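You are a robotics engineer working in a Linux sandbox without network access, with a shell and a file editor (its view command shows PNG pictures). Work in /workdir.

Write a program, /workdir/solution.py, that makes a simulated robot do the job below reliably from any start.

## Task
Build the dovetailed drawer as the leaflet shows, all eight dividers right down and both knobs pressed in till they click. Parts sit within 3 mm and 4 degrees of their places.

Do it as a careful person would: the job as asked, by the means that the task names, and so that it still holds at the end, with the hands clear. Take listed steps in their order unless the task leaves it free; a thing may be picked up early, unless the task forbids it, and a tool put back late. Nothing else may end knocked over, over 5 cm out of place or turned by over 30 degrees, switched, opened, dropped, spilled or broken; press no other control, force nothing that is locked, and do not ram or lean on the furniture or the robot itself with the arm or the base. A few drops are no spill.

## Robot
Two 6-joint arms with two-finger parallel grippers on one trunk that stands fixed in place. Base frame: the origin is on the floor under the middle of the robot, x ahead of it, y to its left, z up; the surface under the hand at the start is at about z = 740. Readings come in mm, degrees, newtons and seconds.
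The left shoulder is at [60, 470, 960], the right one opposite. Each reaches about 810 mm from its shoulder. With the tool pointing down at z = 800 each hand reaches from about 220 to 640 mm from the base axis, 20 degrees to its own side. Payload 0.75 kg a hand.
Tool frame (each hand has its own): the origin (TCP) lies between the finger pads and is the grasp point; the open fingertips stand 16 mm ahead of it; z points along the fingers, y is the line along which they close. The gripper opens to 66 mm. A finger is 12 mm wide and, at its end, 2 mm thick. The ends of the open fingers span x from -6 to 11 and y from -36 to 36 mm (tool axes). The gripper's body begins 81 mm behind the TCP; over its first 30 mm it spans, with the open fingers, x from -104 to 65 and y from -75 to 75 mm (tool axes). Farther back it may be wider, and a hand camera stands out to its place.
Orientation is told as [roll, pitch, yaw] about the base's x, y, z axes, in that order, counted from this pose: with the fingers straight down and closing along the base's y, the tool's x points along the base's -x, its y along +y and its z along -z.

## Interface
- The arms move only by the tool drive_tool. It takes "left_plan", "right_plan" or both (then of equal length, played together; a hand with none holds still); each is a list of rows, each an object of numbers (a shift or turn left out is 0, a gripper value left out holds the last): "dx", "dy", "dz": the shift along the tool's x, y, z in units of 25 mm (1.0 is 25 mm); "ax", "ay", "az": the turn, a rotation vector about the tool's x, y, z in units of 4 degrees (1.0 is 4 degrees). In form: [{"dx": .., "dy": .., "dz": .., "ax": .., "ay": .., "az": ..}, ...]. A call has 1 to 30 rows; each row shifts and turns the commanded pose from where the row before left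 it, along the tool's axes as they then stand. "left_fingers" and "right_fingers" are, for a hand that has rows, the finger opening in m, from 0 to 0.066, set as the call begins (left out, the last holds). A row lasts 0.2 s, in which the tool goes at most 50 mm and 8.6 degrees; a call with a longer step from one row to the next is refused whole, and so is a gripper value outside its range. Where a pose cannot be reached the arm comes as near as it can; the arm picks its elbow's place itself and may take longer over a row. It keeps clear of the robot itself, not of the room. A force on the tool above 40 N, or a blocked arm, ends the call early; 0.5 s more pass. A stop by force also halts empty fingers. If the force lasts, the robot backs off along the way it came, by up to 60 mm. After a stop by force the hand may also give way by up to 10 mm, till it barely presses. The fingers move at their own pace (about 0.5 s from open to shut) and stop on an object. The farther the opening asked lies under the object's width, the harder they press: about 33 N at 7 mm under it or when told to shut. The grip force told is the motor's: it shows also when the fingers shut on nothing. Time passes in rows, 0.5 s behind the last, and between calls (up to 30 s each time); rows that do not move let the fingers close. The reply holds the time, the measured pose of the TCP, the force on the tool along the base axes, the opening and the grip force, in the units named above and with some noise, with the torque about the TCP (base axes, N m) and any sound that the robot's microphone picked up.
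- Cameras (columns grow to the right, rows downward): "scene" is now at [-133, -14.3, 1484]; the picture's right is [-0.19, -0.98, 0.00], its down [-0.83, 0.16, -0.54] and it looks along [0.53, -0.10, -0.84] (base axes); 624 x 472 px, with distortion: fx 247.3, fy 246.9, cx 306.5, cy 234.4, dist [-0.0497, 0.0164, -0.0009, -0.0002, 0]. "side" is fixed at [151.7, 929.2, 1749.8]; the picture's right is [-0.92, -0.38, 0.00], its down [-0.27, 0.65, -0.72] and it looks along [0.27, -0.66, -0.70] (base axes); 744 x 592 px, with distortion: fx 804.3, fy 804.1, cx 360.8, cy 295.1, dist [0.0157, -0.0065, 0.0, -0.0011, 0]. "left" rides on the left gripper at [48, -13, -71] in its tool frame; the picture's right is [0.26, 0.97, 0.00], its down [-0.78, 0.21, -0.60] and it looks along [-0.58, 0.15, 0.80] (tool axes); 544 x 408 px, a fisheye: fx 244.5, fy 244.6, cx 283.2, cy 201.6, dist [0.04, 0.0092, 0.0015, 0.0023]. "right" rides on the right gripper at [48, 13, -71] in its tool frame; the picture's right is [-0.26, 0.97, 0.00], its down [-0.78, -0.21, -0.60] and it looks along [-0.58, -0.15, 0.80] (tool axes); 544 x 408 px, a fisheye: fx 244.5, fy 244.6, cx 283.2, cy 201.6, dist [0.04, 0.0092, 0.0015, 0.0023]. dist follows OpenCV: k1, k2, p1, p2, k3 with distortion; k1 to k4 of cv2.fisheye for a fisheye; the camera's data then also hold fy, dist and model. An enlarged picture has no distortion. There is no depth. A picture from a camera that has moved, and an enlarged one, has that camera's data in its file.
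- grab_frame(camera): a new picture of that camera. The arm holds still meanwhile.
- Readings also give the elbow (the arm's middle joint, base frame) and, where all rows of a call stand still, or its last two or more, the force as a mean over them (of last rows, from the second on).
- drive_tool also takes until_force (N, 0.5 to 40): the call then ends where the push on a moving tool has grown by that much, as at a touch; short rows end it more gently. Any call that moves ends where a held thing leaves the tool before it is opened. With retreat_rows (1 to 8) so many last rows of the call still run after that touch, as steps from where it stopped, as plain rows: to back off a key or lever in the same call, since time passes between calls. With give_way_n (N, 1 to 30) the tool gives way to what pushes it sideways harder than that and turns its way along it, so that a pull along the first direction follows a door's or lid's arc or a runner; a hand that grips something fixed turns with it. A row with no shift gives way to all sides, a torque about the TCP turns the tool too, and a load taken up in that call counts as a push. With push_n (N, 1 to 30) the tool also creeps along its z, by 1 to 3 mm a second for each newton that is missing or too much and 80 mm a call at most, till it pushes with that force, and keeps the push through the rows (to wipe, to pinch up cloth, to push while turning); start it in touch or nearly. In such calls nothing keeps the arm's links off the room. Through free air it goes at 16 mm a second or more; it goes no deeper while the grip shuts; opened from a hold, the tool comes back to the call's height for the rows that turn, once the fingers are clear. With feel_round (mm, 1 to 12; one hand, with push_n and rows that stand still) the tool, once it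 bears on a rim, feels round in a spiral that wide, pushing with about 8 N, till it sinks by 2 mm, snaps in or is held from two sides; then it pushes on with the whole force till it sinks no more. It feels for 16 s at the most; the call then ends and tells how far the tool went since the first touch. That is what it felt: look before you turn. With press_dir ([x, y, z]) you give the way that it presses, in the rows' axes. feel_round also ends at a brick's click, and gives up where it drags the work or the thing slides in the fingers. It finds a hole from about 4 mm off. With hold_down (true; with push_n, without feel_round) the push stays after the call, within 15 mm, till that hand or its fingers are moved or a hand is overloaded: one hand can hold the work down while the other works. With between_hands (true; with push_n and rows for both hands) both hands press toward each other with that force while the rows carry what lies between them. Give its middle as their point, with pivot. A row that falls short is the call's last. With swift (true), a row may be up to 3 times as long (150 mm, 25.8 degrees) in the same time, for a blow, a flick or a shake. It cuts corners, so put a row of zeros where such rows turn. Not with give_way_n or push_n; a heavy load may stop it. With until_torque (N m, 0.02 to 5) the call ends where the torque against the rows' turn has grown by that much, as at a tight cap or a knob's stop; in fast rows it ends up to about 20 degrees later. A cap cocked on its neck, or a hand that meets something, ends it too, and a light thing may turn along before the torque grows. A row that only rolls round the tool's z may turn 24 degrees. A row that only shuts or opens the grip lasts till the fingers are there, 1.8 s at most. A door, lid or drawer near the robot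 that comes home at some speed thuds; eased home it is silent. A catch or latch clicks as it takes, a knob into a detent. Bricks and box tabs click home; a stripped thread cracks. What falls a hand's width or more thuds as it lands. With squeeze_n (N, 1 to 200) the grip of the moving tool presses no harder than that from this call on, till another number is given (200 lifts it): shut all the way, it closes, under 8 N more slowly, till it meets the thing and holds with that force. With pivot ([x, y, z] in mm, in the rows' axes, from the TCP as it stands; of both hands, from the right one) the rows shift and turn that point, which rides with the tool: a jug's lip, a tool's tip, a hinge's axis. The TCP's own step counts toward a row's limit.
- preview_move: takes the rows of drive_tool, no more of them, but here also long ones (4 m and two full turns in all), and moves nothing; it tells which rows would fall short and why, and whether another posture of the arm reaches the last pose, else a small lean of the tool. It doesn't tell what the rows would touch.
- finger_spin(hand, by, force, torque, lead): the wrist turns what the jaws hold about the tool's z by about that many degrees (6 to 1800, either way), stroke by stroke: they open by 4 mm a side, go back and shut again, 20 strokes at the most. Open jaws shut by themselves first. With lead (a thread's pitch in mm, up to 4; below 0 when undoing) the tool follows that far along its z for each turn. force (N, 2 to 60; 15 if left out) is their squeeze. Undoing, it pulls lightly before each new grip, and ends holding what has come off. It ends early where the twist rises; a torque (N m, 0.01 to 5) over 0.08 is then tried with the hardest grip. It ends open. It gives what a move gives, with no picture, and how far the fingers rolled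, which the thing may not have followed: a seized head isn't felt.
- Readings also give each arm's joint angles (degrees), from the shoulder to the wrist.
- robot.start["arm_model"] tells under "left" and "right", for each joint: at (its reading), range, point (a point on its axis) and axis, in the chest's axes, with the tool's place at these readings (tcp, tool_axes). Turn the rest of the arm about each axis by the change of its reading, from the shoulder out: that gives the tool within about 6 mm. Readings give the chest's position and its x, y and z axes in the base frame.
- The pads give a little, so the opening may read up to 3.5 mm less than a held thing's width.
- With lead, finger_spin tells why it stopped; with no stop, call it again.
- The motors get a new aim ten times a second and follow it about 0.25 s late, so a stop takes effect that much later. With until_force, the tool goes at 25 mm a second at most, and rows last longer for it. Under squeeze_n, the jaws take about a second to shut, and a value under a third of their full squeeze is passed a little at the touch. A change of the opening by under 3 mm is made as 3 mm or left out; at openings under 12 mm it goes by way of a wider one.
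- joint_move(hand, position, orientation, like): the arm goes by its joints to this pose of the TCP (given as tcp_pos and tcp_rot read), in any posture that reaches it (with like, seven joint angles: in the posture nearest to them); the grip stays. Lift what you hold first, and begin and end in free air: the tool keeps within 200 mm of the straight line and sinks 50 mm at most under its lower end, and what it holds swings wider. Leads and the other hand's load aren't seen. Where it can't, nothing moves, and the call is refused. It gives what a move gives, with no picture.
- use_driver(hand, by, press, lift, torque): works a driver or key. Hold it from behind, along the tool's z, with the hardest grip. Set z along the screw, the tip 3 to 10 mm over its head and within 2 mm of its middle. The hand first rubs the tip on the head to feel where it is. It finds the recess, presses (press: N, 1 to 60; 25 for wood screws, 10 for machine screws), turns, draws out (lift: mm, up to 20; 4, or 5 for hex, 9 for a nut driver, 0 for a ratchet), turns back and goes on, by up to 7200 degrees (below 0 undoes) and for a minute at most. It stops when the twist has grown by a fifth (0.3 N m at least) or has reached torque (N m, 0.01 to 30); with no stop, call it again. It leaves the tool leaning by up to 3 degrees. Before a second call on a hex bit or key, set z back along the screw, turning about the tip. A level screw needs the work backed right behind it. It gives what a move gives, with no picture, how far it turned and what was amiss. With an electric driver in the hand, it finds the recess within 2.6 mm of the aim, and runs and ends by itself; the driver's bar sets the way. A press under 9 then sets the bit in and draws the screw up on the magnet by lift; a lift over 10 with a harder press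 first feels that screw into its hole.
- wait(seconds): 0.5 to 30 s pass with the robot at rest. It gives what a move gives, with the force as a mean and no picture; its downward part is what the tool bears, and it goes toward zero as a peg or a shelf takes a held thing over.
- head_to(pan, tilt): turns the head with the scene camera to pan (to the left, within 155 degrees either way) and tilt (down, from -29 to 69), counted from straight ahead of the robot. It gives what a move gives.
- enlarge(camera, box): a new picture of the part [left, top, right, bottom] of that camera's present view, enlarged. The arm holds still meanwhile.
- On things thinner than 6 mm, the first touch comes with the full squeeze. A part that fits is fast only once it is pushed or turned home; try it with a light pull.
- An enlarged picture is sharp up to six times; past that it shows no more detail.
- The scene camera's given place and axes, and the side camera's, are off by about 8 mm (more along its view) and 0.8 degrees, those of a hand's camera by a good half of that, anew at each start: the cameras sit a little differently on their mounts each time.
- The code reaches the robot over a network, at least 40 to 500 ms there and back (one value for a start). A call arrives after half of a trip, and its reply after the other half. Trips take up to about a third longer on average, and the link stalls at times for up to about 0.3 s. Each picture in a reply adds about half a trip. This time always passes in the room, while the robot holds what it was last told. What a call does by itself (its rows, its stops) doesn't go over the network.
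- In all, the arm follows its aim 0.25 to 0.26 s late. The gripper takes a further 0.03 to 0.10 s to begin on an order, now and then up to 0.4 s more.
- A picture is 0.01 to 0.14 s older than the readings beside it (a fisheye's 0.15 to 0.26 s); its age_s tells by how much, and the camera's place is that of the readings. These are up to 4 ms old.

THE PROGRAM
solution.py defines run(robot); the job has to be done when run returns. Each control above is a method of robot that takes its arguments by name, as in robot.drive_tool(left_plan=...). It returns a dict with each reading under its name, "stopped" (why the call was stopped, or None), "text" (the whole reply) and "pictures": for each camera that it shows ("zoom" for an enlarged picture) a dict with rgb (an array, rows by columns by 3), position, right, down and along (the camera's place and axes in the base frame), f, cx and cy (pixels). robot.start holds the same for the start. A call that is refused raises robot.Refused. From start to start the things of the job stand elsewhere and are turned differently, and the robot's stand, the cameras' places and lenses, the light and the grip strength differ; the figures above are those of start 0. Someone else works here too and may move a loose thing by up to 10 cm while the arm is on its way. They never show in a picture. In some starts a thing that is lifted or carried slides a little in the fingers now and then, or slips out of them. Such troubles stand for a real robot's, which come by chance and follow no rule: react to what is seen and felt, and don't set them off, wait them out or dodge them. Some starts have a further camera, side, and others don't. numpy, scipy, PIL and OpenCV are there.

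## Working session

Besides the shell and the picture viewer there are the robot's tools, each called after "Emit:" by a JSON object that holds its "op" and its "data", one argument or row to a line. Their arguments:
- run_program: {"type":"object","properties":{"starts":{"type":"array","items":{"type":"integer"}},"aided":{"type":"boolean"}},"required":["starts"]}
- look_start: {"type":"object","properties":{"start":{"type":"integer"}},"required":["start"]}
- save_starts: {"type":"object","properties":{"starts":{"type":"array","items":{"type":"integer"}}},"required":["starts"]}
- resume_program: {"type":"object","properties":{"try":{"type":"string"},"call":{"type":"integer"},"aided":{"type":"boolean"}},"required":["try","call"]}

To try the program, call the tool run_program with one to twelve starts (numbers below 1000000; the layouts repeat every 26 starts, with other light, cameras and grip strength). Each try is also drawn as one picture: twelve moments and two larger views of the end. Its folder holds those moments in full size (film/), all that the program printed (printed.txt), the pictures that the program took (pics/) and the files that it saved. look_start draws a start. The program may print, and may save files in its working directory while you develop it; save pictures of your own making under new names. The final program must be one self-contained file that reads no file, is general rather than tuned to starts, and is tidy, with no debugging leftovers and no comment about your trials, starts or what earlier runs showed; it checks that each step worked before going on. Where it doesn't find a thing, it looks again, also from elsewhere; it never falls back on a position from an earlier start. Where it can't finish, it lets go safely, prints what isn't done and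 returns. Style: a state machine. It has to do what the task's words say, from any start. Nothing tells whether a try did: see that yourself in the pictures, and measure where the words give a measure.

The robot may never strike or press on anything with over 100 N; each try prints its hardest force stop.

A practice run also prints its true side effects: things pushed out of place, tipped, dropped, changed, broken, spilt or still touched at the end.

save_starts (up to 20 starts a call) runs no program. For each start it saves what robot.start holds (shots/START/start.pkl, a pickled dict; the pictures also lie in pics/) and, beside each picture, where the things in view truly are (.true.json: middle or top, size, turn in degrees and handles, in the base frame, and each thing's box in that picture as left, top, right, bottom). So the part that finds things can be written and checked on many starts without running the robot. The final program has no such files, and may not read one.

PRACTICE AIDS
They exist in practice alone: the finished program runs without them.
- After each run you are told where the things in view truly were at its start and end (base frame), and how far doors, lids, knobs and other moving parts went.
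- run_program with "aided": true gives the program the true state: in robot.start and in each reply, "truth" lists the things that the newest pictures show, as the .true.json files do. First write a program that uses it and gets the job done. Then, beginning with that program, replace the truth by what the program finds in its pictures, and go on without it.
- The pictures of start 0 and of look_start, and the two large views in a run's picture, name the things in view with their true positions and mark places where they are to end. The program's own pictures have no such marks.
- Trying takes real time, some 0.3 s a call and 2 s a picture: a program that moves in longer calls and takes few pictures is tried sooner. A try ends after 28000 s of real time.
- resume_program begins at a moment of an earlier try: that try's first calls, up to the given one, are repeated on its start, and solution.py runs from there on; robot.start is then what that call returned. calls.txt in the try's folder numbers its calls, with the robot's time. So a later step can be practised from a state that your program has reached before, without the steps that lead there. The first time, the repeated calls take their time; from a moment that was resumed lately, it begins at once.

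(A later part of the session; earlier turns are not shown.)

```bash
cd /workdir; sed -n 520,730p dev/i_build.py
```

```text
        if mend and mend != self.retake and job.mends < self.MOST_MENDS:
            job.mends += 1
            return mend
        if mend and (not self.inspected or job.kind == "knob" and not job.clicked):
            return self.retake
        if mend:
            self.doubtful.append(job)
        bench.confirm(part)
        self.done.append(self.jobs.pop(0))
        return self.choose

    def mend_for(self):
        """The state that brings a part home from where it lies; None if it is home."""
        kind, (along, across, height, _, _, yaw) = self.job.kind, self.offset()
        if kind == "side":
            if abs(along) > 5:
                return self.retake
            if abs(yaw) > 0.5 * DEG and across > -3.5:
                return self.slide_side
            return self.push_wall if across < -1.5 - 0.3 * self.job.mends else None
        if kind == "knob":
            if along < -9 or np.hypot(across, height) > 3:
                return self.retake
            return self.pinch_knob if along < -0.7 or not (self.job.clicked or self.job.mends) else None
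        highest = self.end_heights().max()
        if highest > 2 + 0.5 * self.job.mends:
            return self.press_down if highest < self.job.part.solid.high[2] - 4 else self.retake
        return self.push_wall if kind == "face" and self.job.mends == 0 and self.bench.slack() > 2.3 else None

    def push_wall(self):
        """One fingertip pushes low on the outside, while the other stays clear of what is inside.

        The trunk leaves no room to push on the near side, so the bottom is pushed into it from the far side."""
        part, bench, (along, across) = self.job.part, self.bench, self.offset()[:2]
        wall, height, roll = (bench.built[1], 8, 9) if part.kind == "side" else (part, 28, 32)
        outside = wall.solid.low[1]
        hold = self.approach(wall, leanings((0, outside - 7, height), roll, 33), 66)
        arm, start = self.arm, wall.T @ hold
        arm.line(lifted(start, 12), 10, learning=0.7)
        arm.line(start, 4)
        arm.line(pose(wall.T[:3, 1] * (13 - across)) @ start, 1.5, learning=0)
        pushed = (arm.pose[:3, 3] - start[:3, 3]) @ wall.T[:3, 1] - 7
        arm.line(pose(-wall.T[:3, 1] * 12) @ arm.planned, 3, learning=0)
        arm.line(arm.overhead(arm.planned), 10)
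        put(bench.built, pose(wall.T[:3, 1] * max(0, pushed + across * (wall is part))) @ bench.bottom.T)
        part.T = self.seat @ pose(EX * along)
        return self.check

    def slide_side(self):
        """A corner of the tongue stands on the root of a tail: the side is drawn along till the corner drops in."""
        side, way = self.job.part, -np.sign(self.offset()[5])
        opening = THICKNESS["side"] + 16
        hold = self.approach(side, [hold for hold, _ in Grasp.holds(side)], opening)
        arm = self.arm
        arm.line(lifted(side.T @ hold, 12), 10, learning=0.7)
        arm.line(side.T @ hold, 4)
        arm.set_fingers(0)
        gripped, distance = arm.pose, max(0, -way * self.offset()[0]) + 1.2
        for extra in (0, 1, 2):
            arm.line(side.T @ pose(((distance + extra) * way, 0, -1)) @ hold, 0.8, learning=0)
            if (arm.pose - gripped)[:3, 3] @ side.T[:3, 0] * way > distance - 0.8:
                break
        arm.set_fingers(opening)
        arm.line(arm.overhead(arm.planned), 10)
        side.T = side.T @ pose(-EX * self.offset()[0])
        return self.push_wall

    def pinch_knob(self):
        """One finger goes inside the face and one behind the knob, so that the drawer isn't pushed along."""
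        knob = self.job.part
        middle = (THICKNESS["face"] - self.offset()[0] + knob.solid.low[0]) / 2 + 1
        knob.T = self.seat @ pose(EX * self.offset()[0])
        hold = self.approach(knob, [flat(middle, 0, 0, np.pi / 2) @ T for T in leanings((0, 0, -6))], 66)
        self.arm.line(knob.T @ hold, 6)
        clicks = self.rig.clicks
        self.arm.set_fingers(0, 6)
        self.arm.set_fingers(66)
        self.job.clicked |= self.rig.clicks > clicks
        self.arm.line(self.arm.overhead(self.arm.planned), 10)
        knob.T = self.seat
        return self.check

    def press_down(self):
        """The shut fingers press on the higher end, or near the middle."""
        part, (first, second) = self.job.part, self.end_heights()
        along = 19.5 if abs(first - second) < 3 else np.sign(second - first) * (58 if part.kind == "short" else 98)
        top = (along, 0, part.solid.high[2])
        hold = self.approach(part, [flat(*top, np.pi / 2) @ T for T in leanings((0, 0, 0))] + leanings(top), 0)
        self.arm.line(lifted(part.T @ hold, 10), 10, learning=0.7)
        self.arm.line(lifted(part.T @ hold, 2), 3, learning=0)
        self.arm.send([self.arm.aim] * 15, push_n=15)
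        self.arm.back_off(EZ * 90)
        part.T = between(part.T, self.seat, 0.7)
        return self.check

    def retake(self):
        print(f"{self.job.name}: it is not at its seat")
        self.job.troubles += 1
        return self.plan_grasp([self.job.part]) if self.job.troubles <= self.MOST_TROUBLES else self.give_up

    # ---- ending, and getting out of trouble

    def inspect(self):
        """Checks the boards, knobs and dividers once more, now that all are in; the face comes last."""
        if self.inspected:
            return self.finish
        self.inspected, self.jobs, self.done = True, self.done[:3:-1] + self.done[2:4], self.done[:2]
        for job in self.jobs:
            job.mends = 0
        return self.choose

    def finish(self):
        self.use(None)
        print("Not sure to be home: " + ", ".join(job.name for job in self.doubtful) if self.doubtful else "The drawer is built.")
        return None

    def recover(self):
        """Takes the hand, with what it holds, out of the work the way it came; then tries again."""
        arm, job, bench = self.arm, self.job, self.bench
        if arm is None:
            return self.survey
        for holder in self.rig.arms:
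            if holder.held and not holder.grips(holder.held):
                bench.lose(holder.held)
                holder.held = None
        if arm.held and self.on_tails():
            return self.lower_board if job.troubles % 3 else self.release
        if arm.held:
            self.lift_out()
        else:
            if arm.opening > 3 and arm.squeeze > 5:
                arm.set_fingers(arm.opening + 12)
            if job.part in bench.strays:
                arm.line(arm.pose @ pose(-EZ * 40), 6, learning=0)
            arm.line(arm.overhead(arm.pose), 6, learning=0)
        arm.jump(arm.planned)
        if arm.other.held:
            bench.take_out(job.part)
            arm = self.use(arm.other)
        fast = job.clicked if job.kind == "knob" else job.part in bench.confirmed
        if job.part and job.misses > 1 and not arm.held and not fast:
            job.misses = 0
            bench.lose(job.part)
        return self.bring if arm.held and job.troubles % 3 else self.survey

    def search(self):
        """Finds a part that has fallen: roughly with the head, then with a hand too, each time from another side."""
        job, bench, part = self.job, self.bench, self.bench.lost[0]
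        self.use(None)
        last, reach = part.T, 60 + 30 * job.troubles
        likely = [last] + [job.origin] * (part is job.part and job.origin is not None)
        head = bench.zoom_round(part, reach)
        if Fallen([head], part, bench.bodies, reach, bench.table_rim).find(likely) > 0.5:
            likely, reach = likely + [part.T], 30
            head = bench.zoom_round(part, reach)
        else:
            part.T = last
        arm = self.use(min(self.rig.arms, key=lambda arm: np.linalg.norm(part.centre() - arm.chain.shoulder)))
        outward = np.arctan2(*(part.centre() - arm.chain.shoulder)[1::-1]) + (25, 0, -25)[job.troubles % 3] * DEG
        back = pose(np.array([0.6, 0, -0.5]) * part.solid.high[0] - 110 * EZ)
        looks = [arm.overhead(flat(*part.centre(), outward) @ pose(axes=turn(EY * tilt * DEG) @ DOWN) @ back) for tilt in range(-50, 31, 10)]
        arm.travel(min(looks, key=lambda T: arm.strain(T) + slant(T) + max(0, 280 - T[0, 3])), 66)
        hand = bench.look(arm).views[0]
        if Fallen([hand, head], part, bench.bodies, reach, bench.table_rim).find(likely) < 0.45:
            part.T = last
            raise Trouble(f"the fallen {part.kind} is not to be seen")
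        if part.kind == "knob":
            along = part.T[:3, 0]
            across = unit(np.cross(EZ + 0.1 * unit(arm.chain.shoulder - part.centre()) * (along[2] > 0.7), along))
            part.T = pose(part.T[:3, 3], np.c_[along, across, np.cross(along, across)])
        elif part.kind in BOARDS and abs(part.T[2, 2]) < 0.8:
            lie_right_way([hand, head], part, bench.bodies)
        elif part.kind in BOARDS:
            part.T = part.T @ about(part.solid.middle, EY * np.pi * (part.T[2, 2] < 0))
            face_right_way([hand, head], part)
        bench.add_stray(part)
        if part is job.part and self.at_seat():
            bench.take_out(part)
            self.join()
        return self.choose

    def give_up(self):
        """Lets go of what a hand holds, at a free place or where it was taken, and takes the hands away."""
        print("Not done: " + ", ".join(job.name for job in self.jobs))
        for arm in self.rig.arms:
            if arm.held and arm.grips(arm.held):
                self.use(arm)
                if self.on_tails():
                    self.release()
                else:
                    self.lift_out()
                    self.set_down(next(self.places_to_stand(), self.job.origin))
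            arm.held = None
        self.use(None)
        return None


def run(robot):
    builder = Builder(robot)
    state = builder.begin
    while state:
        state = builder.step(state)
```

```bash
cd /workdir; cat dev/f_bench.py dev/h_grasp.py
```

```text
# ---------------------------------------------------------------- what stands on the table

BOARDS, DIVIDERS = ("side", "back", "face"), ("long", "short")
GROOVES = dict(side=LONG_AT, back=SHORT_AT, face=SHORT_AT)
HOSTS = dict(side=["bottom"], back=["side"], face=["side"], knob=["face"], long=["side"], short=["back", "face"])
HEAD_POSES = ((0, 52), (8, 44), (-8, 58))
SLIP = leeway(np.array([3, 0, 3]), np.array([0, 3, 0]))
SIDE_PLAY = leeway(np.array([0.6, 0, 0]))
BOARD_PLAY = leeway(np.array([0, 0.5, 0]), np.array([0, 0, 0.1]))
GIVE = leeway(np.array([0.5, 0.3, 0.5]), np.array([0.3, 0.4, 0.3]))


def stand(kind, place=(0, 0, 0)):
    return Body(kind, flat(*(EZ * TABLE + place)))


def brightness(views, body):
    """Of the top of a board."""
    points = carry(body.T, [(x, 0, WALL) for x in range(-90, 91, 10)])
    seen = [view.colours(view.pixels(points)[None])[0][view.inside(view.pixels(points))] for view in views]
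    return np.median(np.vstack(seen).sum(1))


def face_right_way(views, board):
    """Turns a standing board end for end if the grooves show in the other rim of its top."""
    rim = THICKNESS[board.kind] / 2 - 1.5
    points = carry(board.T, [(x + step, y, WALL) for x in GROOVES[board.kind] for y in (rim, -rim) for step in (-8, 0, 8)])
    contrast = np.zeros(2)
    for view in views:
        uv = view.pixels(points).reshape(-1, 6, 2)
        seen = (view.inside(uv, 2) & (view.hits(view.screens, points) > 1).reshape(-1, 6)).all(1)
        rgb = view.colours(uv)[seen].reshape(-1, 2, 3, 3)
        contrast += np.linalg.norm(rgb[:, :, 1] - rgb[:, :, ::2].mean(2), axis=2).sum(0)
    if contrast[1] > contrast[0]:
        board.T = board.T @ flat(0, 0, 0, np.pi)


def lie_right_way(views, board, others):
    """Turns a lying board over if its plain face shows grooves, or its grooved face shows none."""
    evidence, side = 0, np.sign(board.T[2, 1])
    for view in views:
        for x in GROOVES[board.kind]:
            points = carry(board.T, box(x + np.arange(-8, 9), [side * THICKNESS[board.kind] / 2], range(16, 50, 4)))
            uv = view.pixels(points).reshape(17, -1, 2)
            seen = (view.inside(uv, 2) & (view.hits(view.screens + others, points) > 1).reshape(17, -1)).all(0)
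            if seen.sum() > 2:
                light = np.log(np.median(view.colours(uv)[:, seen].sum(2), axis=1) + 60)
                evidence += min(np.abs(light[2:] - light[:-2]).max(), 0.24) - 0.12
    if evidence * side < 0:
        board.T = board.T @ about(board.solid.middle, EX * np.pi)


class Bench:
    """Keeps track of all parts by looking."""

    def __init__(self, rig):
        self.rig = rig
        self.bottom, self.back, self.face = stand("bottom"), stand("back"), stand("face")
        self.sides = [stand("side"), stand("side")]
        self.longs = [stand("long", (0, y, SLOT_FLOOR)) for y in slots(3)]
        self.shorts = [stand("short", (0, y, SLOT_FLOOR)) for y in slots(5)]
        self.knobs = [stand("knob", cradle) for cradle in CRADLES]
        # Things that stand on the table by themselves, each followed by what it carries.
        self.groups = [[stand("short_holder")] + self.shorts, [stand("long_holder")] + self.longs, [self.bottom],
                       [self.back], [self.face], self.sides[:1], self.sides[1:], [stand("tray")] + self.knobs]
        self.bodies = [body for group in self.groups for body in group]
        self.camera = self.whole = self.table_rim = None
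        self.surveyed, self.head_turns = False, 0
        self.built, self.confirmed, self.bottom.place = self.group_of(self.bottom), set(), np.eye(4)
        # Parts that have fallen or were set down: strays lie anyhow at a known place, lost ones are yet to be found.
        self.strays, self.lost = [], []

    def group_of(self, body):
        return next(group for group in self.groups if body in group)

    def seat(self, kind, place):
        """The true pose of a place in the drawer: each of its ends lies where the part that takes it stands."""
        ends, half = [], SOLIDS[kind].high[0]
        for end in carry(place, [(-half, 0, 0), (half, 0, 0)]):
            host = min((body for body in self.built if body.kind in HOSTS[kind]),
                       key=lambda body: np.linalg.norm(body.place[:3, 3] - end))
            ends.append(carry(host.T @ inverse(host.place), end))
        x, y, _ = ends[1] - ends[0]
        return flat(*np.mean(ends, axis=0)[:2], TABLE + place[2, 3], np.arctan2(y, x))

    def aim_head(self):
        """Each call takes the head to another of its poses."""
        pan, tilt = HEAD_POSES[self.head_turns % len(HEAD_POSES)]
        self.head_turns += 1
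        self.rig.call("head_to", pan=pan, tilt=tilt)
        picture = self.rig.picture("scene")
        self.camera = Frame(camera_pose(picture))
        self.whole = View(picture, self.camera)

    def zoom(self, points):
        """An enlarged view from the head that takes in these points."""
        uv, size = self.whole.pixels(np.array(points, float)), np.array([self.whole.width, self.whole.height])
        half = size / 2 * np.clip((np.ptp(uv, axis=0) / size).max(), 1 / 6, 1)
        middle = np.clip((uv.min(0) + uv.max(0)) / 2, half, size - half)
        picture = self.rig.picture("scene", np.r_[middle - half, middle + half].round())
        return View(picture, self.camera, [Body("deck", np.eye(4), DECK)] + self.rig.left.bodies() + self.rig.right.bodies())

    def zoom_on(self, bodies, margin=12):
        return self.zoom(np.vstack([body.corners(margin) for body in bodies]))

    def zoom_round(self, body, reach):
        centre, size = body.centre()[:2], reach + np.linalg.norm(body.solid.high[:2])
        return self.zoom(box(*np.c_[centre - size, centre + size], (TABLE, TABLE + WALL)))

    def hand_view(self, arm):
        picture = self.rig.picture(arm.hand)
        arm.read_camera(camera_pose(picture))
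        giver = arm.other.bodies() if arm.other.held else []
        return View(picture, Frame(arm.pose @ arm.mount), arm.fingers(arm.pose) + giver)

    def survey(self):
        """Finds everything on the table; the first time, also the true height and tilt of the head's camera."""
        first = not self.surveyed
        if first:
            self.aim_head()
        views = [self.zoom(box((225, 900), ys, (TABLE, TABLE + WALL))) for ys in ((190, 660), (-235, 235), (-660, -190))]
        top, found = TopView(views, (230, -660), (840, 660)), []
        self.table_rim = top.table_rim
        for part in list(self.strays):
            self.lose(part)
        for group in list(self.groups):
            last, others = group[0].T, found if first else [body for body in self.bodies if body not in group]
            if find(top, group, others, 6, 20 * first, known=not first, turnable=first or group is not self.built) < 0.47:
                if first:
                    raise Trouble(f"no {group[-1].kind} is to be seen")
                put(group, last)
                if group[0].kind in BOARDS:
                    self.lose(group[0])
            found += group
        if [self.back] in self.groups and [self.face] in self.groups and brightness(views, self.back) < brightness(views, self.face):
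            self.back.T, self.face.T = self.face.T, self.back.T
        fit = Fit(views, found)
        if first:
            fit.free([self.camera], self.camera.T, leeway(np.array([8, 8, 20]), 0.8))
        for group in self.groups:
            fit.slide(group, 30, 4)
        fit.refine((5, 4, 3, 2, 1, 0.8))
        for group in self.groups:
            if group[0].kind in BOARDS:
                face_right_way(views, group[0])
        self.surveyed = True
        return fit

    def anchor(self):
        """Shifts the head's camera, and all that it has seen, to where the arms' readings have them."""
        shift = np.mean([arm.chain.tool(q)[:3, 3] - arm.calibration.tool(q)[:3, 3]
                         for arm in self.rig.arms for q in [arm.calibration.last]], axis=0) * (1, 1, 0)
        for thing in self.bodies + [self.camera]:
            thing.T = pose(shift) @ thing.T
        for arm in self.rig.arms:
            arm.calibration.state[:3] += shift
        self.table_rim = self.table_rim + shift[:2]

    def locate(self, group, reach):
        """Searches for a thing round its last place, with the head's camera."""
        centre = group[0].T[:2, 3]
        top = TopView([self.zoom_round(group[0], reach)], centre - reach, centre + reach, self.table_rim)
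        if find(top, group, [body for body in self.bodies if body not in group], 3, known=True, turnable=False) < 0.45:
            raise Trouble(f"the {group[0].kind} is not where it should be")

    def look(self, arm, focus=(), doubts=None, need=()):
        """Looks with the hand, and with the head at the focus; fits the hand, its load and the things near it.

        Doubts give wider freedoms to some bodies, in their own axes. The focus, the load and the needed bodies must show."""
        views, doubts = [self.hand_view(arm)], doubts or {}
        if focus:
            views.append(self.zoom_on(focus))
        tool, load = arm.pose, [arm.held] if arm.held else []
        pads = tool @ pose(EZ * (TIP - 4))
        if load:
            self.refit_load(views[:1], arm.held, pads)
        near = [b for b in self.bodies if np.linalg.norm((b.T - tool)[:2, 3]) < 310 or b in focus]
        fit = Fit(views, near, self.bodies)
        hand = fit.free([views[0].camera] + views[0].screens + load, pose(tool[:3, 3]), arm.calibration.doubt(arm.q))
        groups = sorted((group for group in self.groups if any(body in near for body in group)),
                        key=lambda group: min(np.linalg.norm(body.T[:3, 3] - tool[:3, 3]) for body in group))
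        for group in groups[:1]:
            fit.slide(group, 2, 0.7)
        for body, freedoms in doubts.items():
            fit.free([body], body.T @ pose(body.solid.middle), freedoms)
        coarse = len(fit.value)
        for group in groups[1:]:
            fit.slide(group, 2, 0.7)
        fit.solve(coarse)
        for wall in self.built:
            if wall.kind in BOARDS and wall in self.confirmed:
                fit.free([wall], wall.T, SIDE_PLAY if wall.kind == "side" else BOARD_PLAY)
        if load:
            motion = arm.held.T @ inverse(fit.home[arm.held])
            if focus:
                self.refit_load(views, arm.held, motion @ pads)
            fit.home[arm.held] = inverse(motion) @ arm.held.T
            fit.free(load, pads, GIVE)
        fit.refine((1.2, 0.8))
        standing = [body for body in focus if body not in load]
        for bodies, least in ((standing, 0.42), (load, 0.3), (need, 0.32), (near, 0.3)):
            if bodies and fit.placed(bodies, self.loose_axes(bodies[0])) < least * clarity(bodies[0]):
                fit.undo()
                raise Missing(f"the {bodies[0].kind} is not where it should be")
        arm.calibration.learn(views[0].camera.T @ inverse(arm.mount), fit.covariance[hand, hand])
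        for holder in self.rig.arms:
            if holder.held:
                holder.grip = inverse(holder.pose) @ holder.held.T
        self.settle([body for body in self.confirmed if body not in doubts])
        return fit

    def loose_axes(self, body):
        """The axes along which a body's place has to be seen; the walls fix a divider between them lengthwise."""
        inside = (np.abs(carry(inverse(self.bottom.T), body.centre())) < (SIDE_AT, SHOULDER, WALL)).all()
        return (1,) if inside and body.kind in DIVIDERS else (0, 1)

    def refit_load(self, views, part, pads):
        """Finds how far a held part has slid between the pads."""
        start, results = part.T, []
        for scale in (1, 4):
            part.T = start
            fit = Fit(views, [part], self.bodies)
            fit.free([part], pads, SLIP * scale)
            fit.solve(bias=0.02)
            results.append((fit.placed([part]) - 0.02 * scale, part.T))
            if results[-1][0] > 0.45:
                break
        part.T = max(results, key=lambda result: result[0])[1]

    def settle(self, bodies):
        """Once the four walls stand, the other parts of the drawer go by them."""
        if self.face in self.confirmed:
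            ends = [(inverse(self.bottom.T) @ board.T - board.place)[1, 3] for board in (self.back, self.face)]
            self.bottom.T = self.bottom.T @ pose(EY * np.mean(ends))
        for body in bodies:
            if body.kind in ("knob", "long", "short"):
                body.T = self.seat(body.kind, body.place)

    def confirm(self, part):
        """The part is home; a wall keeps only its play across the drawer."""
        self.confirmed.add(part)
        if part.kind in BOARDS:
            home = self.bottom.T @ part.place if part.kind == "side" else self.seat(part.kind, part.place)
            home = flat(*(self.bottom.T @ part.place)[:3, 3], yaw_of(home))
            across = self.bottom.T[:3, 1]
            part.T = pose(across * (across @ (part.T - home)[:3, 3])) @ home
        self.settle([part])

    def slack(self):
        """How much farther apart the back and the face stand than the bottom is wide."""
        return (inverse(self.face.T) @ self.back.T)[1, 3] - 2 * SHOULDER - (THICKNESS["back"] + THICKNESS["face"]) / 2

    def take_out(self, part):
        """The part no longer stands where it stood."""
        self.confirmed.discard(part)
        for group in self.groups + [self.strays, self.lost]:
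            if part in group:
                group.remove(part)
        self.groups = [group for group in self.groups if group]

    def lose(self, part):
        self.take_out(part)
        self.bodies = [body for body in self.bodies if body is not part]
        self.lost.append(part)

    def add_stray(self, part):
        self.take_out(part)
        self.bodies = [body for body in self.bodies if body is not part] + [part]
        self.groups.append([part])
        self.strays.append(part)

    def free_places(self, part):
        """Poses in which the part could stand clear of all else; those that are near to both arms come first."""
        others = [body for body in self.bodies if body is not part]
        room, outline = Room(others), spots(*np.c_[part.solid.low, part.solid.high][:2], 15)
        places = [tray.T @ pose(cradle) for tray in others for cradle in CRADLES if (tray.kind, part.kind) == ("tray", "knob")]
        places = [T for T in places if not overlap(Body(part.kind, T), others)]
        for spot in sorted(spots((280, 520), (-440, 440), 20), key=lambda spot: abs(spot - 250)):
            for yaw in np.arange(8) * np.pi / 4:
                points = spot + np.exp(1j * yaw) * outline
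                if points.real.min() > 230 and not room.lack(points, 15).any():
                    places.append(flat(spot.real, spot.imag, TABLE - part.solid.low[2], yaw))
        return places


# ---------------------------------------------------------------- grasps

def clearance(T, openings, points):
    """The room between the gripper at this pose and these points, for each opening."""
    local = carry(inverse(T), points)
    local = np.vstack([local[np.linalg.norm(local + 50 * EZ, axis=1) < 140], 140 * EZ])
    palm = min(PALM.depth(local).min(), carry(T, np.vstack(PALM.corners))[:, 2].min() - TABLE) - 4
    local[:, 1] = abs(local[:, 1])
    tips = [carry(T, box((-2.4, 7.5), (-opening / 2, opening / 2), [TIP]))[:, 2].min() - TABLE for opening in openings]
    fingers = [FINGERS[1].depth(local - EY * opening / 2).min() for opening in openings]
    return np.minimum(np.minimum(fingers, palm), 7 + 4 * np.array(tips))


def edge_points(bodies, but=None):
    deck = np.array([(178, y, 832) for y in range(-600, 600, 4)])
    return np.vstack([deck] + [carry(body.T, body.solid.point[::2]) for body in bodies if body is not but])


def leanings(point, roll_deg=0, aside=0):
    """Tool poses that put the fingertips on a point from above, leaning along x by different angles.

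    With aside it is the tip of the open finger toward -y, and with roll the tool also points toward +y."""
    return [pose(point, turn(EX * roll_deg * DEG) @ turn(EY * tilt * DEG) @ turn(EZ * yaw) @ DOWN)
            @ pose((-2.5, aside * np.cos(yaw), -TIP)) for tilt in range(-55, 56, 5) for yaw in (0, np.pi)]


def pointing_out(heading, distance):
    """The axes of a tool that leans just enough to reach so far from the shoulder."""
    return turn(EZ * heading) @ turn(-EY * np.arcsin(np.clip((distance - 555) / 216, 0, 0.8))) @ DOWN


def slant(T):
    """The cost of a tool that does not point straight down."""
    return 16 * (1 + T[2, 2])


class Grasp:
    """A hold on a part: the tool's pose in the part's frame, and the way to take the part and to seat it."""

    # The height of the fingertips in the part's frame, and their places along it, between grooves and notches.
    PLACES = dict(side=(WALL - 24, (-19.5, 19.5)), back=(WALL - 26, (-19.7, 19.7, -59, 59)),
                  face=(WALL - 26, (-19.7, 19.7, -59, 59)), long=(DIVIDER - 17, (-59, 59)),
                  short=(DIVIDER - 14, (-19.5, 19.5, -16, 16, -23, 23)), knob=(-3.5, (-19,)))
    MARGINS = np.array([11, 9, 7, 5, 3.5, 0])
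    CRAMPED, STOPOVER, HOPELESS = 12, 35, 90

    def __init__(self, arm, part, hold, cost=0.0):
        self.arm, self.part, self.hold, self.cost = arm, part, hold, cost
        self.opening = self.release = min(66, span(part, hold) + 16)
        self.flip, self.drop, self.lack = np.eye(4), 0, 0

    @property
    def from_top(self):
        return self.hold[2, 2] < -0.3

    @property
    def cramped(self):
        return self.arm is None or self.lack > self.CRAMPED

    @property
    def lead(self):
        """A divider goes in with the end first that is nearer to the fingers."""
        return np.sign(carry(self.hold, EZ * TIP)[0])

    @staticmethod
    def holds(part):
        """Tool poses in the part's frame, each with its cost. A fallen part may also be held by its edges or its foot."""
        height, offsets = Grasp.PLACES[part.kind]
        holds = [(hold, (offset / 30) ** 2 * (part.kind in BOARDS)) for offset in offsets for hold in leanings((offset, 0, height))]
        if part.kind == "knob":
            # The lower corner of a leaning fingertip has to stay above the rails of the tray.
            return [(pose(axes=turn(EX * roll * DEG)) @ pose((6 * hold[0, 2], 0, 5 * abs(hold[0, 2]) + abs(roll) / 9)) @ hold,
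                     (roll / 4) ** 2) for hold, _ in holds for roll in (0, 10, -10, 18, -18)]
        if part.T[2, 2] < 0.9:
            half = THICKNESS[part.kind] / 2
            rise = part.solid.middle[2] + max(0.7 - half, half - 11) - height
            holds += [(about(part.solid.middle, EX * k * np.pi / 2) @ lifted(hold, k % 2 * (rise + 5 * abs(hold[0, 2]))), cost + 5)
                      for hold, cost in holds[:92] for k in (1, 2, 3)]
        return holds

    def room(self, T, points):
        """The cost of the fingers' lack of room with the part at this pose, and their best opening."""
        width = span(self.part, self.hold)
        openings = np.minimum(width + 2 * self.MARGINS, 66)
        clear = clearance(T @ self.hold, openings, points)
        shutting = np.minimum.accumulate(clear[::-1])[::-1]
        room = np.min([(openings - width) / 2, clear, 7 + 3 * shutting], axis=0)
        return (max(0, 7 - room.max()) / 1.5) ** 2, openings[np.argmax(room[:-1])]

    def strain_over(self, seat):
        """A divider comes tilted. Its leading end should be in the hand camera's view; as a touch makes the arm
        give outward, a long divider should also lead with its outer end."""
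        strain = self.arm.strain(seat @ self.hold, 65)
        if self.part.kind not in DIVIDERS or strain > self.HOPELESS:
            return strain
        end = self.lead * self.part.solid.high[0]
        unseen, inner = self.hold[0, 0] * end < 0, (seat[:3, 3] - self.arm.chain.shoulder) @ seat[:3, 0] * end < 0
        tilted = lifted(seat, RIM - 10) @ pose(axes=turn(EY * 10 / end)) @ self.hold
        return max(strain, self.arm.strain(tilted, 30)) + 6 * unseen + 6 * inner * (self.part.kind == "long")

    def plan_seating(self, seat, points, limit):
        """Gives the cost, or else the limit. A divider may go in either way round, and be let go a little over its seat."""
        ways = 1 + (self.part.kind in DIVIDERS)
        for flip in (np.eye(4), flat(0, 0, 0, np.pi))[:ways * self.from_top]:
            strain = self.strain_over(seat @ flip)
            for drop in (0, 13)[:ways]:
                if strain + 0.7 * drop < limit:
                    lack, opening = self.room(lifted(seat @ flip, drop), points)
                    if strain + 0.7 * drop + lack < limit:
                        limit, self.flip, self.drop, self.release = strain + 0.7 * drop + lack, flip, drop, opening
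        return limit

    @classmethod
    def plan(cls, arms, part, seat, points, stopovers):
        """The easiest grasp. One that does not serve at the seat costs a stopover, the more if there were some already."""
        stopover = cls.STOPOVER * (1 + stopovers)
        grasps = [cls(arm, part, hold, cost + slant(part.T @ hold) + arm.strain(part.T @ hold, 50))
                  for hold, cost in cls.holds(part) if (part.T @ hold)[2, 2] < 0.2 for arm in arms]
        best = cls(None, part, DOWN, cls.HOPELESS + stopover)
        for grasp in sorted(grasps, key=lambda grasp: grasp.cost):
            if grasp.cost > min(best.cost, cls.HOPELESS):
                break
            grasp.lack, grasp.opening = grasp.room(part.T, points)
            grasp.cost += grasp.lack
            grasp.cost += grasp.plan_seating(seat, points, min(stopover, best.cost - grasp.cost + 1))
            best = min(best, grasp, key=lambda grasp: grasp.cost)
        return best
```

```bash
cd /workdir; cat dev/d_arm.py; cat dev/off.py
```

```text
# ---------------------------------------------------------------- arms

DOWN = np.diag([-1.0, 1.0, -1.0])
REACH = 588.0
OVERHEAD = TABLE + WALL + 24
JOINT_LOW = np.array([-170, -85, 12, -165, 8, -171]) * DEG
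JOINT_HIGH = np.array([170, 80.8, 160, 165, 122, 171]) * DEG


def tool_pose(reply, hand):
    axes = Rotation.from_euler("xyz", reply[hand + "_tcp_rot"], degrees=True).as_matrix()
    return pose(reply[hand + "_tcp_pos"], axes @ DOWN)


class Chain:
    """An arm's joints: waist, shoulder, elbow, forearm roll, wrist pitch and wrist roll, all 0 when upright."""

    AXES = (EZ, EY, EY, EZ, EY, EZ)

    def __init__(self, start, hand):
        model = start["arm_model"][hand]
        points = np.array(model["point"] + [model["tcp"]])[[1, 3, 5, 7]]
        self.shoulder = points[0] + start["chest position"]
        self.upper, self.fore, self.palm = np.linalg.norm(np.diff(points, axis=0), axis=1)

    def frames(self, q):
        """The frame of each link, and last that of the tool."""
        T, out = pose(self.shoulder), []
        for axis, angle, length in zip(self.AXES, q, (0, self.upper, self.fore, 0, 0, self.palm)):
            T = T @ pose(axes=turn(axis * angle))
            out.append(T)
            T = T @ pose(EZ * length)
        return out + [T]

    def tool(self, q):
        return self.frames(q)[-1]

    def jacobian(self, q):
        """Shift and turn of the tool for each joint, in the base's axes."""
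        *links, tool = self.frames(q)
        axes = np.array([T[:3, :3] @ axis for T, axis in zip(links, self.AXES)])
        return np.vstack([np.cross(axes, tool[:3, 3] - np.array(links)[:, :3, 3]).T, axes.T])

    def joints(self, T):
        x, y, z = T[:3, 3] - self.palm * T[:3, 2] - self.shoulder
        reach = np.linalg.norm((x, y, z))
        elbow = np.arccos(np.clip((reach ** 2 - self.upper ** 2 - self.fore ** 2) / (2 * self.upper * self.fore), -1, 1))
        shoulder = np.arctan2(np.hypot(x, y), z) - np.arctan2(self.fore * np.sin(elbow), self.upper + self.fore * np.cos(elbow))
        waist = np.arctan2(y, x)
        M = (turn(EZ * waist) @ turn(EY * (shoulder + elbow))).T @ T[:3, :3]
        return np.array([waist, shoulder, elbow, np.arctan2(M[1, 2], M[0, 2]), np.arccos(np.clip(M[2, 2], -1, 1)),
                         np.arctan2(M[2, 1], -M[2, 0])])


class Trouble(Exception):
    """A step did not go as it should."""


class Missing(Trouble):
    """A thing is not where it was thought to be."""


class Calibration:
    """Where the tool truly is at given joint readings; a Kalman filter learns it from the hand camera."""

    # Shift and tilt of the arm's foot, joint offsets, sag of the links, shift and turn of the tool.
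    SPREAD = np.r_[12, 12, 5, [0.5 * DEG] * 2, np.array([1, 0.6, 0.6, 1, 1, 2]) * DEG, [0.6 * DEG] * 4, [3] * 3, [2 * DEG] * 3]
    DRIFT = np.r_[[0.7] * 3, np.zeros(12), [0.3] * 3, [0.25 * DEG] * 3]

    def __init__(self, chain):
        self.chain, self.state, self.covariance = chain, np.zeros(len(self.SPREAD)), np.diag(self.SPREAD ** 2)
        self.last = None

    def tool(self, q, state=None):
        s = self.state if state is None else state
        upper, fore, hand = np.sin(np.cumsum(q[[1, 2, 4]]))
        sag = np.array([0, s[11] * upper + s[12] * fore, s[13] * fore, 0, s[14] * hand, 0])
        foot = pose(s[:3]) @ about(self.chain.shoulder, (s[3], s[4], 0))
        return foot @ self.chain.tool(q + s[5:11] + sag) @ pose(s[15:18], turn(s[18:21]))

    def joints(self, T):
        """The readings at which the tool is truly at this pose."""
        q = self.chain.joints(T)
        for _ in range(4):
            q = self.chain.joints(T @ inverse(self.tool(q)) @ self.chain.tool(q))
        return q

    def doubt(self, q):
        """The freedoms of the tool's pose at these readings, about its place and in the base's axes."""
        if self.last is not None:
            way = np.linalg.norm((q - self.last) * (1, 1, 1, 0.5, 0.5, 0.3))
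            self.covariance += np.diag(self.DRIFT ** 2) * min(1.0, 0.03 + way / (40 * DEG))
        self.last, here = q, self.tool(q)
        steps = np.diag(self.SPREAD) * 0.01
        slope = np.array([twist(here, self.tool(q, self.state + step)) / step.sum() for step in steps]).T
        freedoms = np.linalg.cholesky(slope @ self.covariance @ slope.T)
        self.gain = np.linalg.solve(freedoms, slope @ self.covariance).T
        self.freedoms = freedoms
        return freedoms

    def learn(self, T, covariance):
        """Takes in the pose that a fit has found within the freedoms last given."""
        for _ in range(3):
            self.state = self.state + self.gain @ np.linalg.solve(self.freedoms, twist(self.tool(self.last), T))
        self.covariance = self.covariance - self.gain @ (np.eye(6) - covariance) @ self.gain.T


class Arm:
    """Moves a tool to true poses: the aims that it sends allow for the joints' sag and friction."""

    STILL = np.array([0.012, 0.06, 0.04, 0.03, 0.03, 0.02]) * DEG
    JOINT_MARGINS = np.array([12, 6, 12, 12, 12, 12]) * DEG
    MOST_BIAS = np.r_[[9.0] * 3, [1.5 * DEG] * 3]

    def __init__(self, rig, hand):
        self.rig, self.hand, self.side = rig, hand, 1 if hand == "left" else -1
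        self.chain = Chain(rig.reply, hand)
        self.calibration = Calibration(self.chain)
        self.q = self.chain.joints(tool_pose(rig.reply, hand))
        self.aim = self.chain.tool(self.q)
        self.wanted, self.heading, self.bias = self.q, np.ones(6), np.zeros(6)
        self.given_mount, self.pictures = inverse(self.aim) @ camera_pose(rig.reply["pictures"][hand]), 1
        self.mount = self.find_mount(rig.reply["pictures"][hand])
        self.held, self.grip = None, np.eye(4)
        self.rest = flat(330, self.side * 560, 1040, self.side * 20 * DEG) @ pose(axes=DOWN)

    def find_mount(self, picture):
        """The camera's true pose on the tool, from the fingers in its picture."""
        camera = Frame(self.given_mount)
        fit = Fit([View(picture, camera)], self.fingers(np.eye(4), BLADES, "finger"))
        fit.free([camera], camera.T, leeway(4, 0.3))
        if fit.seek().refine((3, 2, 1, 0.8)).support()[0] < 0.6:
            fit.undo()
        return camera.T

    @property
    def other(self):
        return self.rig.right if self.hand == "left" else self.rig.left

    @property
    def pose(self):
        return self.calibration.tool(self.q)

    @property
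    def planned(self):
        return self.calibration.tool(self.wanted)

    @property
    def opening(self):
        return self.rig.reply[self.hand + "_width"]

    @property
    def squeeze(self):
        return self.rig.reply[self.hand + "_finger_force"]

    def grips(self, part):
        return -4.5 < self.opening - span(part, inverse(part.T) @ self.pose) < 1.5

    def read(self, T):
        """Takes in a new reading of the tool's pose."""
        self.q = self.chain.joints(T)
        if self.held:
            self.held.T = self.pose @ self.grip

    def read_camera(self, T):
        """Takes in the camera's pose, which is newer than the last reading; the two agree on average."""
        self.pictures += 1
        seen = inverse(tool_pose(self.rig.reply, self.hand)) @ T
        self.given_mount = between(self.given_mount, seen, 1 / self.pictures)
        self.read(T @ inverse(self.given_mount))

    def fingers(self, T, solids=FINGERS, kind="arm"):
        return [Body(kind, T @ pose(EY * side * self.opening / 2), solids[side]) for side in (-1, 1)]

    def bodies(self):
        links = self.chain.frames(self.q)
        return self.fingers(self.pose) + [Body("arm", self.pose, PALM)] + [Body("arm", links[k], LINK) for k in (1, 2)]

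    def aim_for(self, q, heading):
        """The commanded pose that brings the joints to these readings when they come in these directions."""
        upper, fore = np.sin(np.cumsum(q[1:3]))
        load = 0.55 * upper + 0.45 * fore
        sag = np.array([0, 1.9 * load, 0.4, 0, 0, 0])
        friction = np.array([0.12, 0.25 + 1.15 * load, 0.43, 0.13, 0.16, 0.15])
        return nudged(self.chain.tool(q - (sag - heading * friction) * DEG), self.bias)

    def send(self, aims, opening=None, **options):
        """Plays commanded poses; gives the reason if the arm was stopped."""
        rows = []
        for aim in aims:
            start, (distance, angle) = self.aim, apart(self.aim, aim)
            count = int(max(distance / 48, angle / (8.3 * DEG))) + 1
            for k in range(1, count + 1):
                step = inverse(self.aim) @ between(start, aim, k / count)
                rows.append(dict(zip(("dx", "dy", "dz", "ax", "ay", "az"),
                                     np.r_[step[:3, 3] / 25, turn_of(step) / (4 * DEG)].tolist())))
                self.aim = between(start, aim, k / count)
        if opening is not None:
            options[self.hand + "_fingers"] = float(np.clip(opening, 0, 66)) / 1000
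        for k in range(0, len(rows), 30):
            reply = self.rig.call("drive_tool", **{self.hand + "_plan": rows[k:k + 30]}, **options)
            if reply["stopped"] or "out of reach" in reply["text"]:
                self.wanted, self.aim = self.q, self.chain.tool(self.q)
                return reply["stopped"] or "out of reach"
        return None

    def follow(self, path, opening=None, learning=0.3):
        """Goes through these joint readings, one a row. Coming down in free air, it learns by how much it misses."""
        aims = []
        for q in path:
            moves = np.abs(q - self.wanted) > self.STILL
            self.heading = np.where(moves, np.sign(q - self.wanted), self.heading)
            self.wanted = np.where(moves, q, self.wanted)
            aims.append(self.aim_for(q, self.heading))
        self.wanted = path[-1]
        stopped = self.send(aims + aims[-1:], opening)
        if stopped:
            raise Trouble(f"the {self.hand} arm was stopped: {stopped}")
        if self.heading[1] > 0:
            miss = twist(self.chain.tool(self.q), self.chain.tool(self.wanted))
            self.bias = np.clip(self.bias + learning * miss, -self.MOST_BIAS, self.MOST_BIAS)

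    def straight(self, start, goal, step):
        """The joint readings along a straight line between true poses, so many mm apart."""
        distance, angle = apart(start, goal)
        count = int(max(distance, angle * 250) / step) + 1
        return [self.joints(between(start, goal, k / count)) for k in range(1, count + 1)]

    def joints(self, T):
        return np.clip(self.calibration.joints(self.in_reach(T)), JOINT_LOW, JOINT_HIGH)

    def line(self, goal, step=20.0, **options):
        self.follow(self.straight(self.planned, goal, step), **options)

    def home_in(self, via, goal, tolerance, tries=5):
        """Comes to the goal by the same short way again and again, till it ends within the tolerance."""
        limits = np.r_[tolerance, tolerance, max(tolerance, 0.8), [0.7 * tolerance * DEG] * 3]
        for k in range(tries):
            self.follow(self.straight(self.planned, via, 5) + self.straight(via, goal, 1.5), learning=0)
            miss = twist(self.pose, self.planned)
            if np.abs(miss / limits).max() < 1 + k / 4 or miss[2] < -7:
                break
            self.bias = np.clip(self.bias + 0.6 * miss, -self.MOST_BIAS, self.MOST_BIAS)

    @staticmethod
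    def miss_between(A, B):
        return np.linalg.norm(twist(A, B) * (1, 1, 0.5, 50, 50, 100))

    def in_reach(self, T):
        """The pose, drawn toward the shoulder where it lies too far out."""
        wrist = T[:3, 3] - T[:3, 2] * self.chain.palm - self.chain.shoulder
        return pose(-unit(wrist * (1, 1, 0)) * max(0, np.linalg.norm(wrist) - REACH - 8)) @ T

    def lowest(self, T):
        """The height of the lowest point of the fingers and their load, with the tool at this pose."""
        points = [carry(T, box([0], (-33, 33), [TIP]))] + ([Body(self.held.kind, T @ self.grip).corners()] if self.held else [])
        return np.vstack(points)[:, 2].min()

    def overhead(self, T):
        """The pose raised till the hand and its load pass over everything on the table."""
        return lifted(T, max(0, OVERHEAD - self.lowest(T)))

    def travel(self, goal, opening=None):
        """Rises, goes across on the near side of the table, and comes down at the goal."""
        start = self.planned
        up, over = self.overhead(start), self.overhead(goal)
        marks = [up[:3, 3], over[:3, 3]]
        if np.linalg.norm(marks[0] - marks[1]) > 150:
            marks[1:1] = [np.r_[min(mark[0], 470), mark[1:]] for mark in marks]
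        way = np.cumsum([0] + [np.linalg.norm(b - a) + 1e-6 for a, b in zip(marks, marks[1:])])
        swing = np.linspace(*(self.calibration.joints(self.in_reach(T)) for T in (up, over)), 9)
        yaws = np.unwrap([np.arctan2(*self.calibration.tool(q)[1::-1, 1]) for q in swing])
        yaw = yaws[-1] - yaws[0]
        count = int(max(way[-1] / 28, abs(yaw) / (5 * DEG), np.ptp(swing, axis=0).max() / (6 * DEG))) + 4
        path = self.straight(start, up, 20.0)
        for share in (1 - np.cos(np.linspace(0, np.pi, count)[1:])) / 2:
            axes = turn(EZ * yaw * share) @ between(up, pose(axes=turn(-EZ * yaw)) @ over, share)[:3, :3]
            place = np.array([np.interp(share * way[-1], way, axis) for axis in np.transpose(marks)])
            path.append(self.joints(self.overhead(pose(place, axes))))
        self.follow(path + self.straight(over, goal, 20.0), opening=opening)

    def withdraw(self):
        if apart(self.pose, self.rest)[0] > 40:
            self.travel(self.rest)

    def strain(self, T, height=0):
        """0 for a pose that is reached with ease, also from this height above it."""
        q = self.calibration.joints(T)
        wrist = np.linalg.norm(self.chain.frames(q)[4][:3, 3] - self.chain.shoulder)
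        tightness = (1 - np.minimum(q - JOINT_LOW, JOINT_HIGH - q) / self.JOINT_MARGINS).clip(0)
        strain = (20 * (tightness ** 2).sum() + (max(0, wrist - REACH + 45) / 30) ** 2 + (max(0, wrist - REACH) / 2) ** 2
                  + self.miss_between(self.calibration.tool(q.clip(JOINT_LOW, JOINT_HIGH)), T))
        return max(strain, self.strain(lifted(T, height))) if height and strain < 100 else strain

    def jump(self, goal):
        """Goes by the robot's own joint move, after which the commanded pose is known exactly."""
        q, self.bias = self.joints(goal), np.zeros(6)
        self.heading = np.where(np.abs(q - self.wanted) > 0.5 * DEG, np.sign(q - self.wanted), self.heading)
        aim = self.aim_for(q, self.heading)
        angles = Rotation.from_matrix(aim[:3, :3] @ DOWN).as_euler("xyz", degrees=True)
        self.rig.call("joint_move", hand=self.hand, position=aim[:3, 3].tolist(), orientation=angles.tolist(),
                      like=list(self.rig.reply[self.hand + "_joint angles"]))
        self.wanted, self.aim = q, aim

    def back_off(self, shift):
        """Leaves what the tool has pressed on, from wherever the robot's own pressing has left its aim."""
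        self.send([pose(shift * share) @ self.aim for share in np.linspace(0.2, 1, 5)])
        self.jump(self.pose)

    def set_fingers(self, opening, rows=4):
        self.send([self.aim] * rows, opening)


class Rig:
    """The robot with its newest readings."""

    def __init__(self, robot):
        self.robot, self.reply, self.clicks = robot, robot.start, 0
        self.left, self.right = self.arms = Arm(self, "left"), Arm(self, "right")

    def call(self, control, **arguments):
        try:
            self.reply = getattr(self.robot, control)(**arguments)
        except self.robot.Refused as refusal:
            raise Trouble(f"{control} was refused: {refusal}") from None
        self.clicks += "snap" in str(self.reply.get("heard"))
        for arm in self.arms:
            arm.read(tool_pose(self.reply, arm.hand))
        return self.reply

    def picture(self, camera, box=None):
        if box is None:
            return self.robot.grab_frame(camera=camera)["pictures"][camera]
        return self.robot.enlarge(camera=camera, box=[int(v) for v in box])["pictures"]["zoom"]
import pickle,json,glob,time,sys,os
for _f in sorted(glob.glob('/workdir/dev/[a-y]_*.py')): exec(compile(open(_f).read(),_f,'exec'))
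np.set_printoptions(precision=2,suppress=True,linewidth=200,floatmode='fixed',sign=' ')
def load(path):
    p=pickle.load(open(path+'.pkl','rb')) if os.path.exists(path+'.pkl') else json.load(open(path+'.json'))
    p['rgb']=cv2.imread(path+'.png')[:,:,::-1].copy(); return p
def start(n): return pickle.load(open(f'/workdir/shots/{n%26}/start.pkl','rb'))
def truth_things(n):
    th={}
    for f in glob.glob(f'/workdir/shots/{n%26}/pics/*.true.json'):
        for t in json.load(open(f))['things']: th[(t['name'],tuple(t['centre']))]=t
    return list(th.values())
def truth_bodies(n):
    out=[];L=[];S=[];K=[]
    for t in truth_things(n):
        x,y,_=t['centre'];a=t['yaw']*DEG;nm=t['name']
        if 'bottom' in nm: out.append(Body('bottom',flat(x,y,740,a)))
        elif 'side' in nm: out.append(Body('side',flat(x,y,740,a-np.pi/2)))
        elif 'back' in nm: out.append(Body('back',flat(x,y,740,a)))
        elif 'face' in nm: out.append(Body('face',flat(x,y,740,a)))
        elif 'long' in nm: L.append((x,y,a))
        elif 'short' in nm: S.append((x,y,a))
        elif 'knob' in nm: K.append((x,y,a))
    for G,h,k,n_ in((L,'long_holder','long',3),(S,'short_holder','short',5)):
        G=np.array(G); c=G.mean(0); d=G[np.argmax(G[:,1])]-G[np.argmin(G[:,1])]; a=np.arctan2(-d[0],d[1])
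        H=flat(c[0],c[1],740,a); out.append(Body(h,H))
        out+=[Body(k,H@pose((0,(i-(n_-1)/2)*35,8))) for i in range(n_)]
    c=np.mean(K,0); H=flat(c[0],c[1],740,c[2]+np.pi/2); out.append(Body('tray',H))
    out+=[Body('knob',H@pose((7.8,s*30,20))) for s in(-1,1)]
    return out
def draw(view,fit=None,bodies=None,scale=1,crop=None):
    im=np.clip(view.rgb,0,255).astype(np.uint8)[:,:,::-1].copy()
    if scale!=1: im=cv2.resize(im,None,fx=scale,fy=scale,interpolation=cv2.INTER_CUBIC)
    if fit is not None: es=[e for e in fit.edges if e.view is view]
    else:
        es=[e for e in(Edges(view,b,bodies,4) for b in bodies) if len(e)]
        for e in es: e.search(4)
    for e in es:
        uv=(view.pixels(e.points())+.5)*scale-.5
        for (u,v),s in zip(uv,e.support()):
            cv2.circle(im,(int(u*16),int(v*16)),14,(0,255,0) if s>.5 else (255,255,0) if s>.2 else (0,0,255),-1,cv2.LINE_AA,4)
    return im
def montage(ims,cols,w=None,out='/workdir/pics/m.png'):
    if w: ims=[cv2.resize(i,None,fx=w/i.shape[1],fy=w/i.shape[1],interpolation=cv2.INTER_AREA) for i in ims]
    w=max(i.shape[1] for i in ims); rows=[]
    for k in range(0,len(ims),cols):
        r=ims[k:k+cols]; h=max(i.shape[0] for i in r)
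        r=[cv2.copyMakeBorder(i,0,h-i.shape[0],0,w-i.shape[1],0) for i in r]+[np.zeros((h,w,3),np.uint8)]*(cols-len(r)); rows.append(np.hstack(r))
    cv2.imwrite(out,np.vstack(rows))
def plot(series,size=(460,330),title=''):
    im=np.full((size[1],size[0],3),255,np.uint8); P=np.vstack([np.c_[x,y] for x,y,*_ in series]); lo,hi=P.min(0),P.max(0); hi=hi+1e-9
    f=lambda x,y:np.c_[40+(np.array(x)-lo[0])/(hi[0]-lo[0])*(size[0]-50),size[1]-25-(np.array(y)-lo[1])/(hi[1]-lo[1])*(size[1]-45)].astype(np.int32)
    for (x,y,*o),c in zip(series,[(200,0,0),(0,0,220),(0,150,0),(0,140,200),(150,0,150),(90,90,90)]*5):
        p=f(x,y)
        if not o: cv2.polylines(im,[p],False,c,1,cv2.LINE_AA)
        for q in p: cv2.circle(im,tuple(map(int,q)),2,c,-1)
    for t,at in((title,(60,14)),('%.2f'%lo[0],(35,size[1]-6)),('%.2f'%hi[0],(size[0]-50,size[1]-6)),('%.2f'%lo[1],(0,size[1]-25)),('%.2f'%hi[1],(0,25))): cv2.putText(im,t,at,0,.42,(0,0,0),1)
    return im
_draw=draw
exec(open('/workdir/dev/z_dev.py').read().split('CUR={}')[0]); draw=_draw
np.set_printoptions(precision=2,suppress=True,linewidth=200,floatmode='fixed',sign=' ')
def pic_files(d):
    calls=[int(l.split()[0]) for l in open(d+'/calls.txt') if 'grab_frame' in l or 'enlarge' in l]
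    fs=sorted(glob.glob(d+'/pics/*.png'),key=lambda f:int(os.path.basename(f).split('_')[0]))
    return dict(zip(calls[::-1],fs[::-1]))
class Replay:
    """serves the pictures of a run from call n+1 on"""
    def __init__(s,d,n): s.d,s.n=d,n
    def pic(s):
        s.n+=1; f=pic_files(s.d)[s.n]; p=load(f[:-4]); p['position']=p.get('position'); return {'pictures':{f[:-4].split('_')[-1]:p}}
    def grab_frame(s,camera): return s.pic()
    def enlarge(s,camera,box): return s.pic()
def look_at(d,n):
    r=Replay(d,n); bench,arm,a,k=undump(open(f'{d}/lk_{n:04d}.pkl','rb'),r); return bench,arm,a,k
def checkpoint(f):
    return undump(open(f,'rb'),Replay(os.path.dirname(f),int(os.path.basename(f).split('_')[1])))
```

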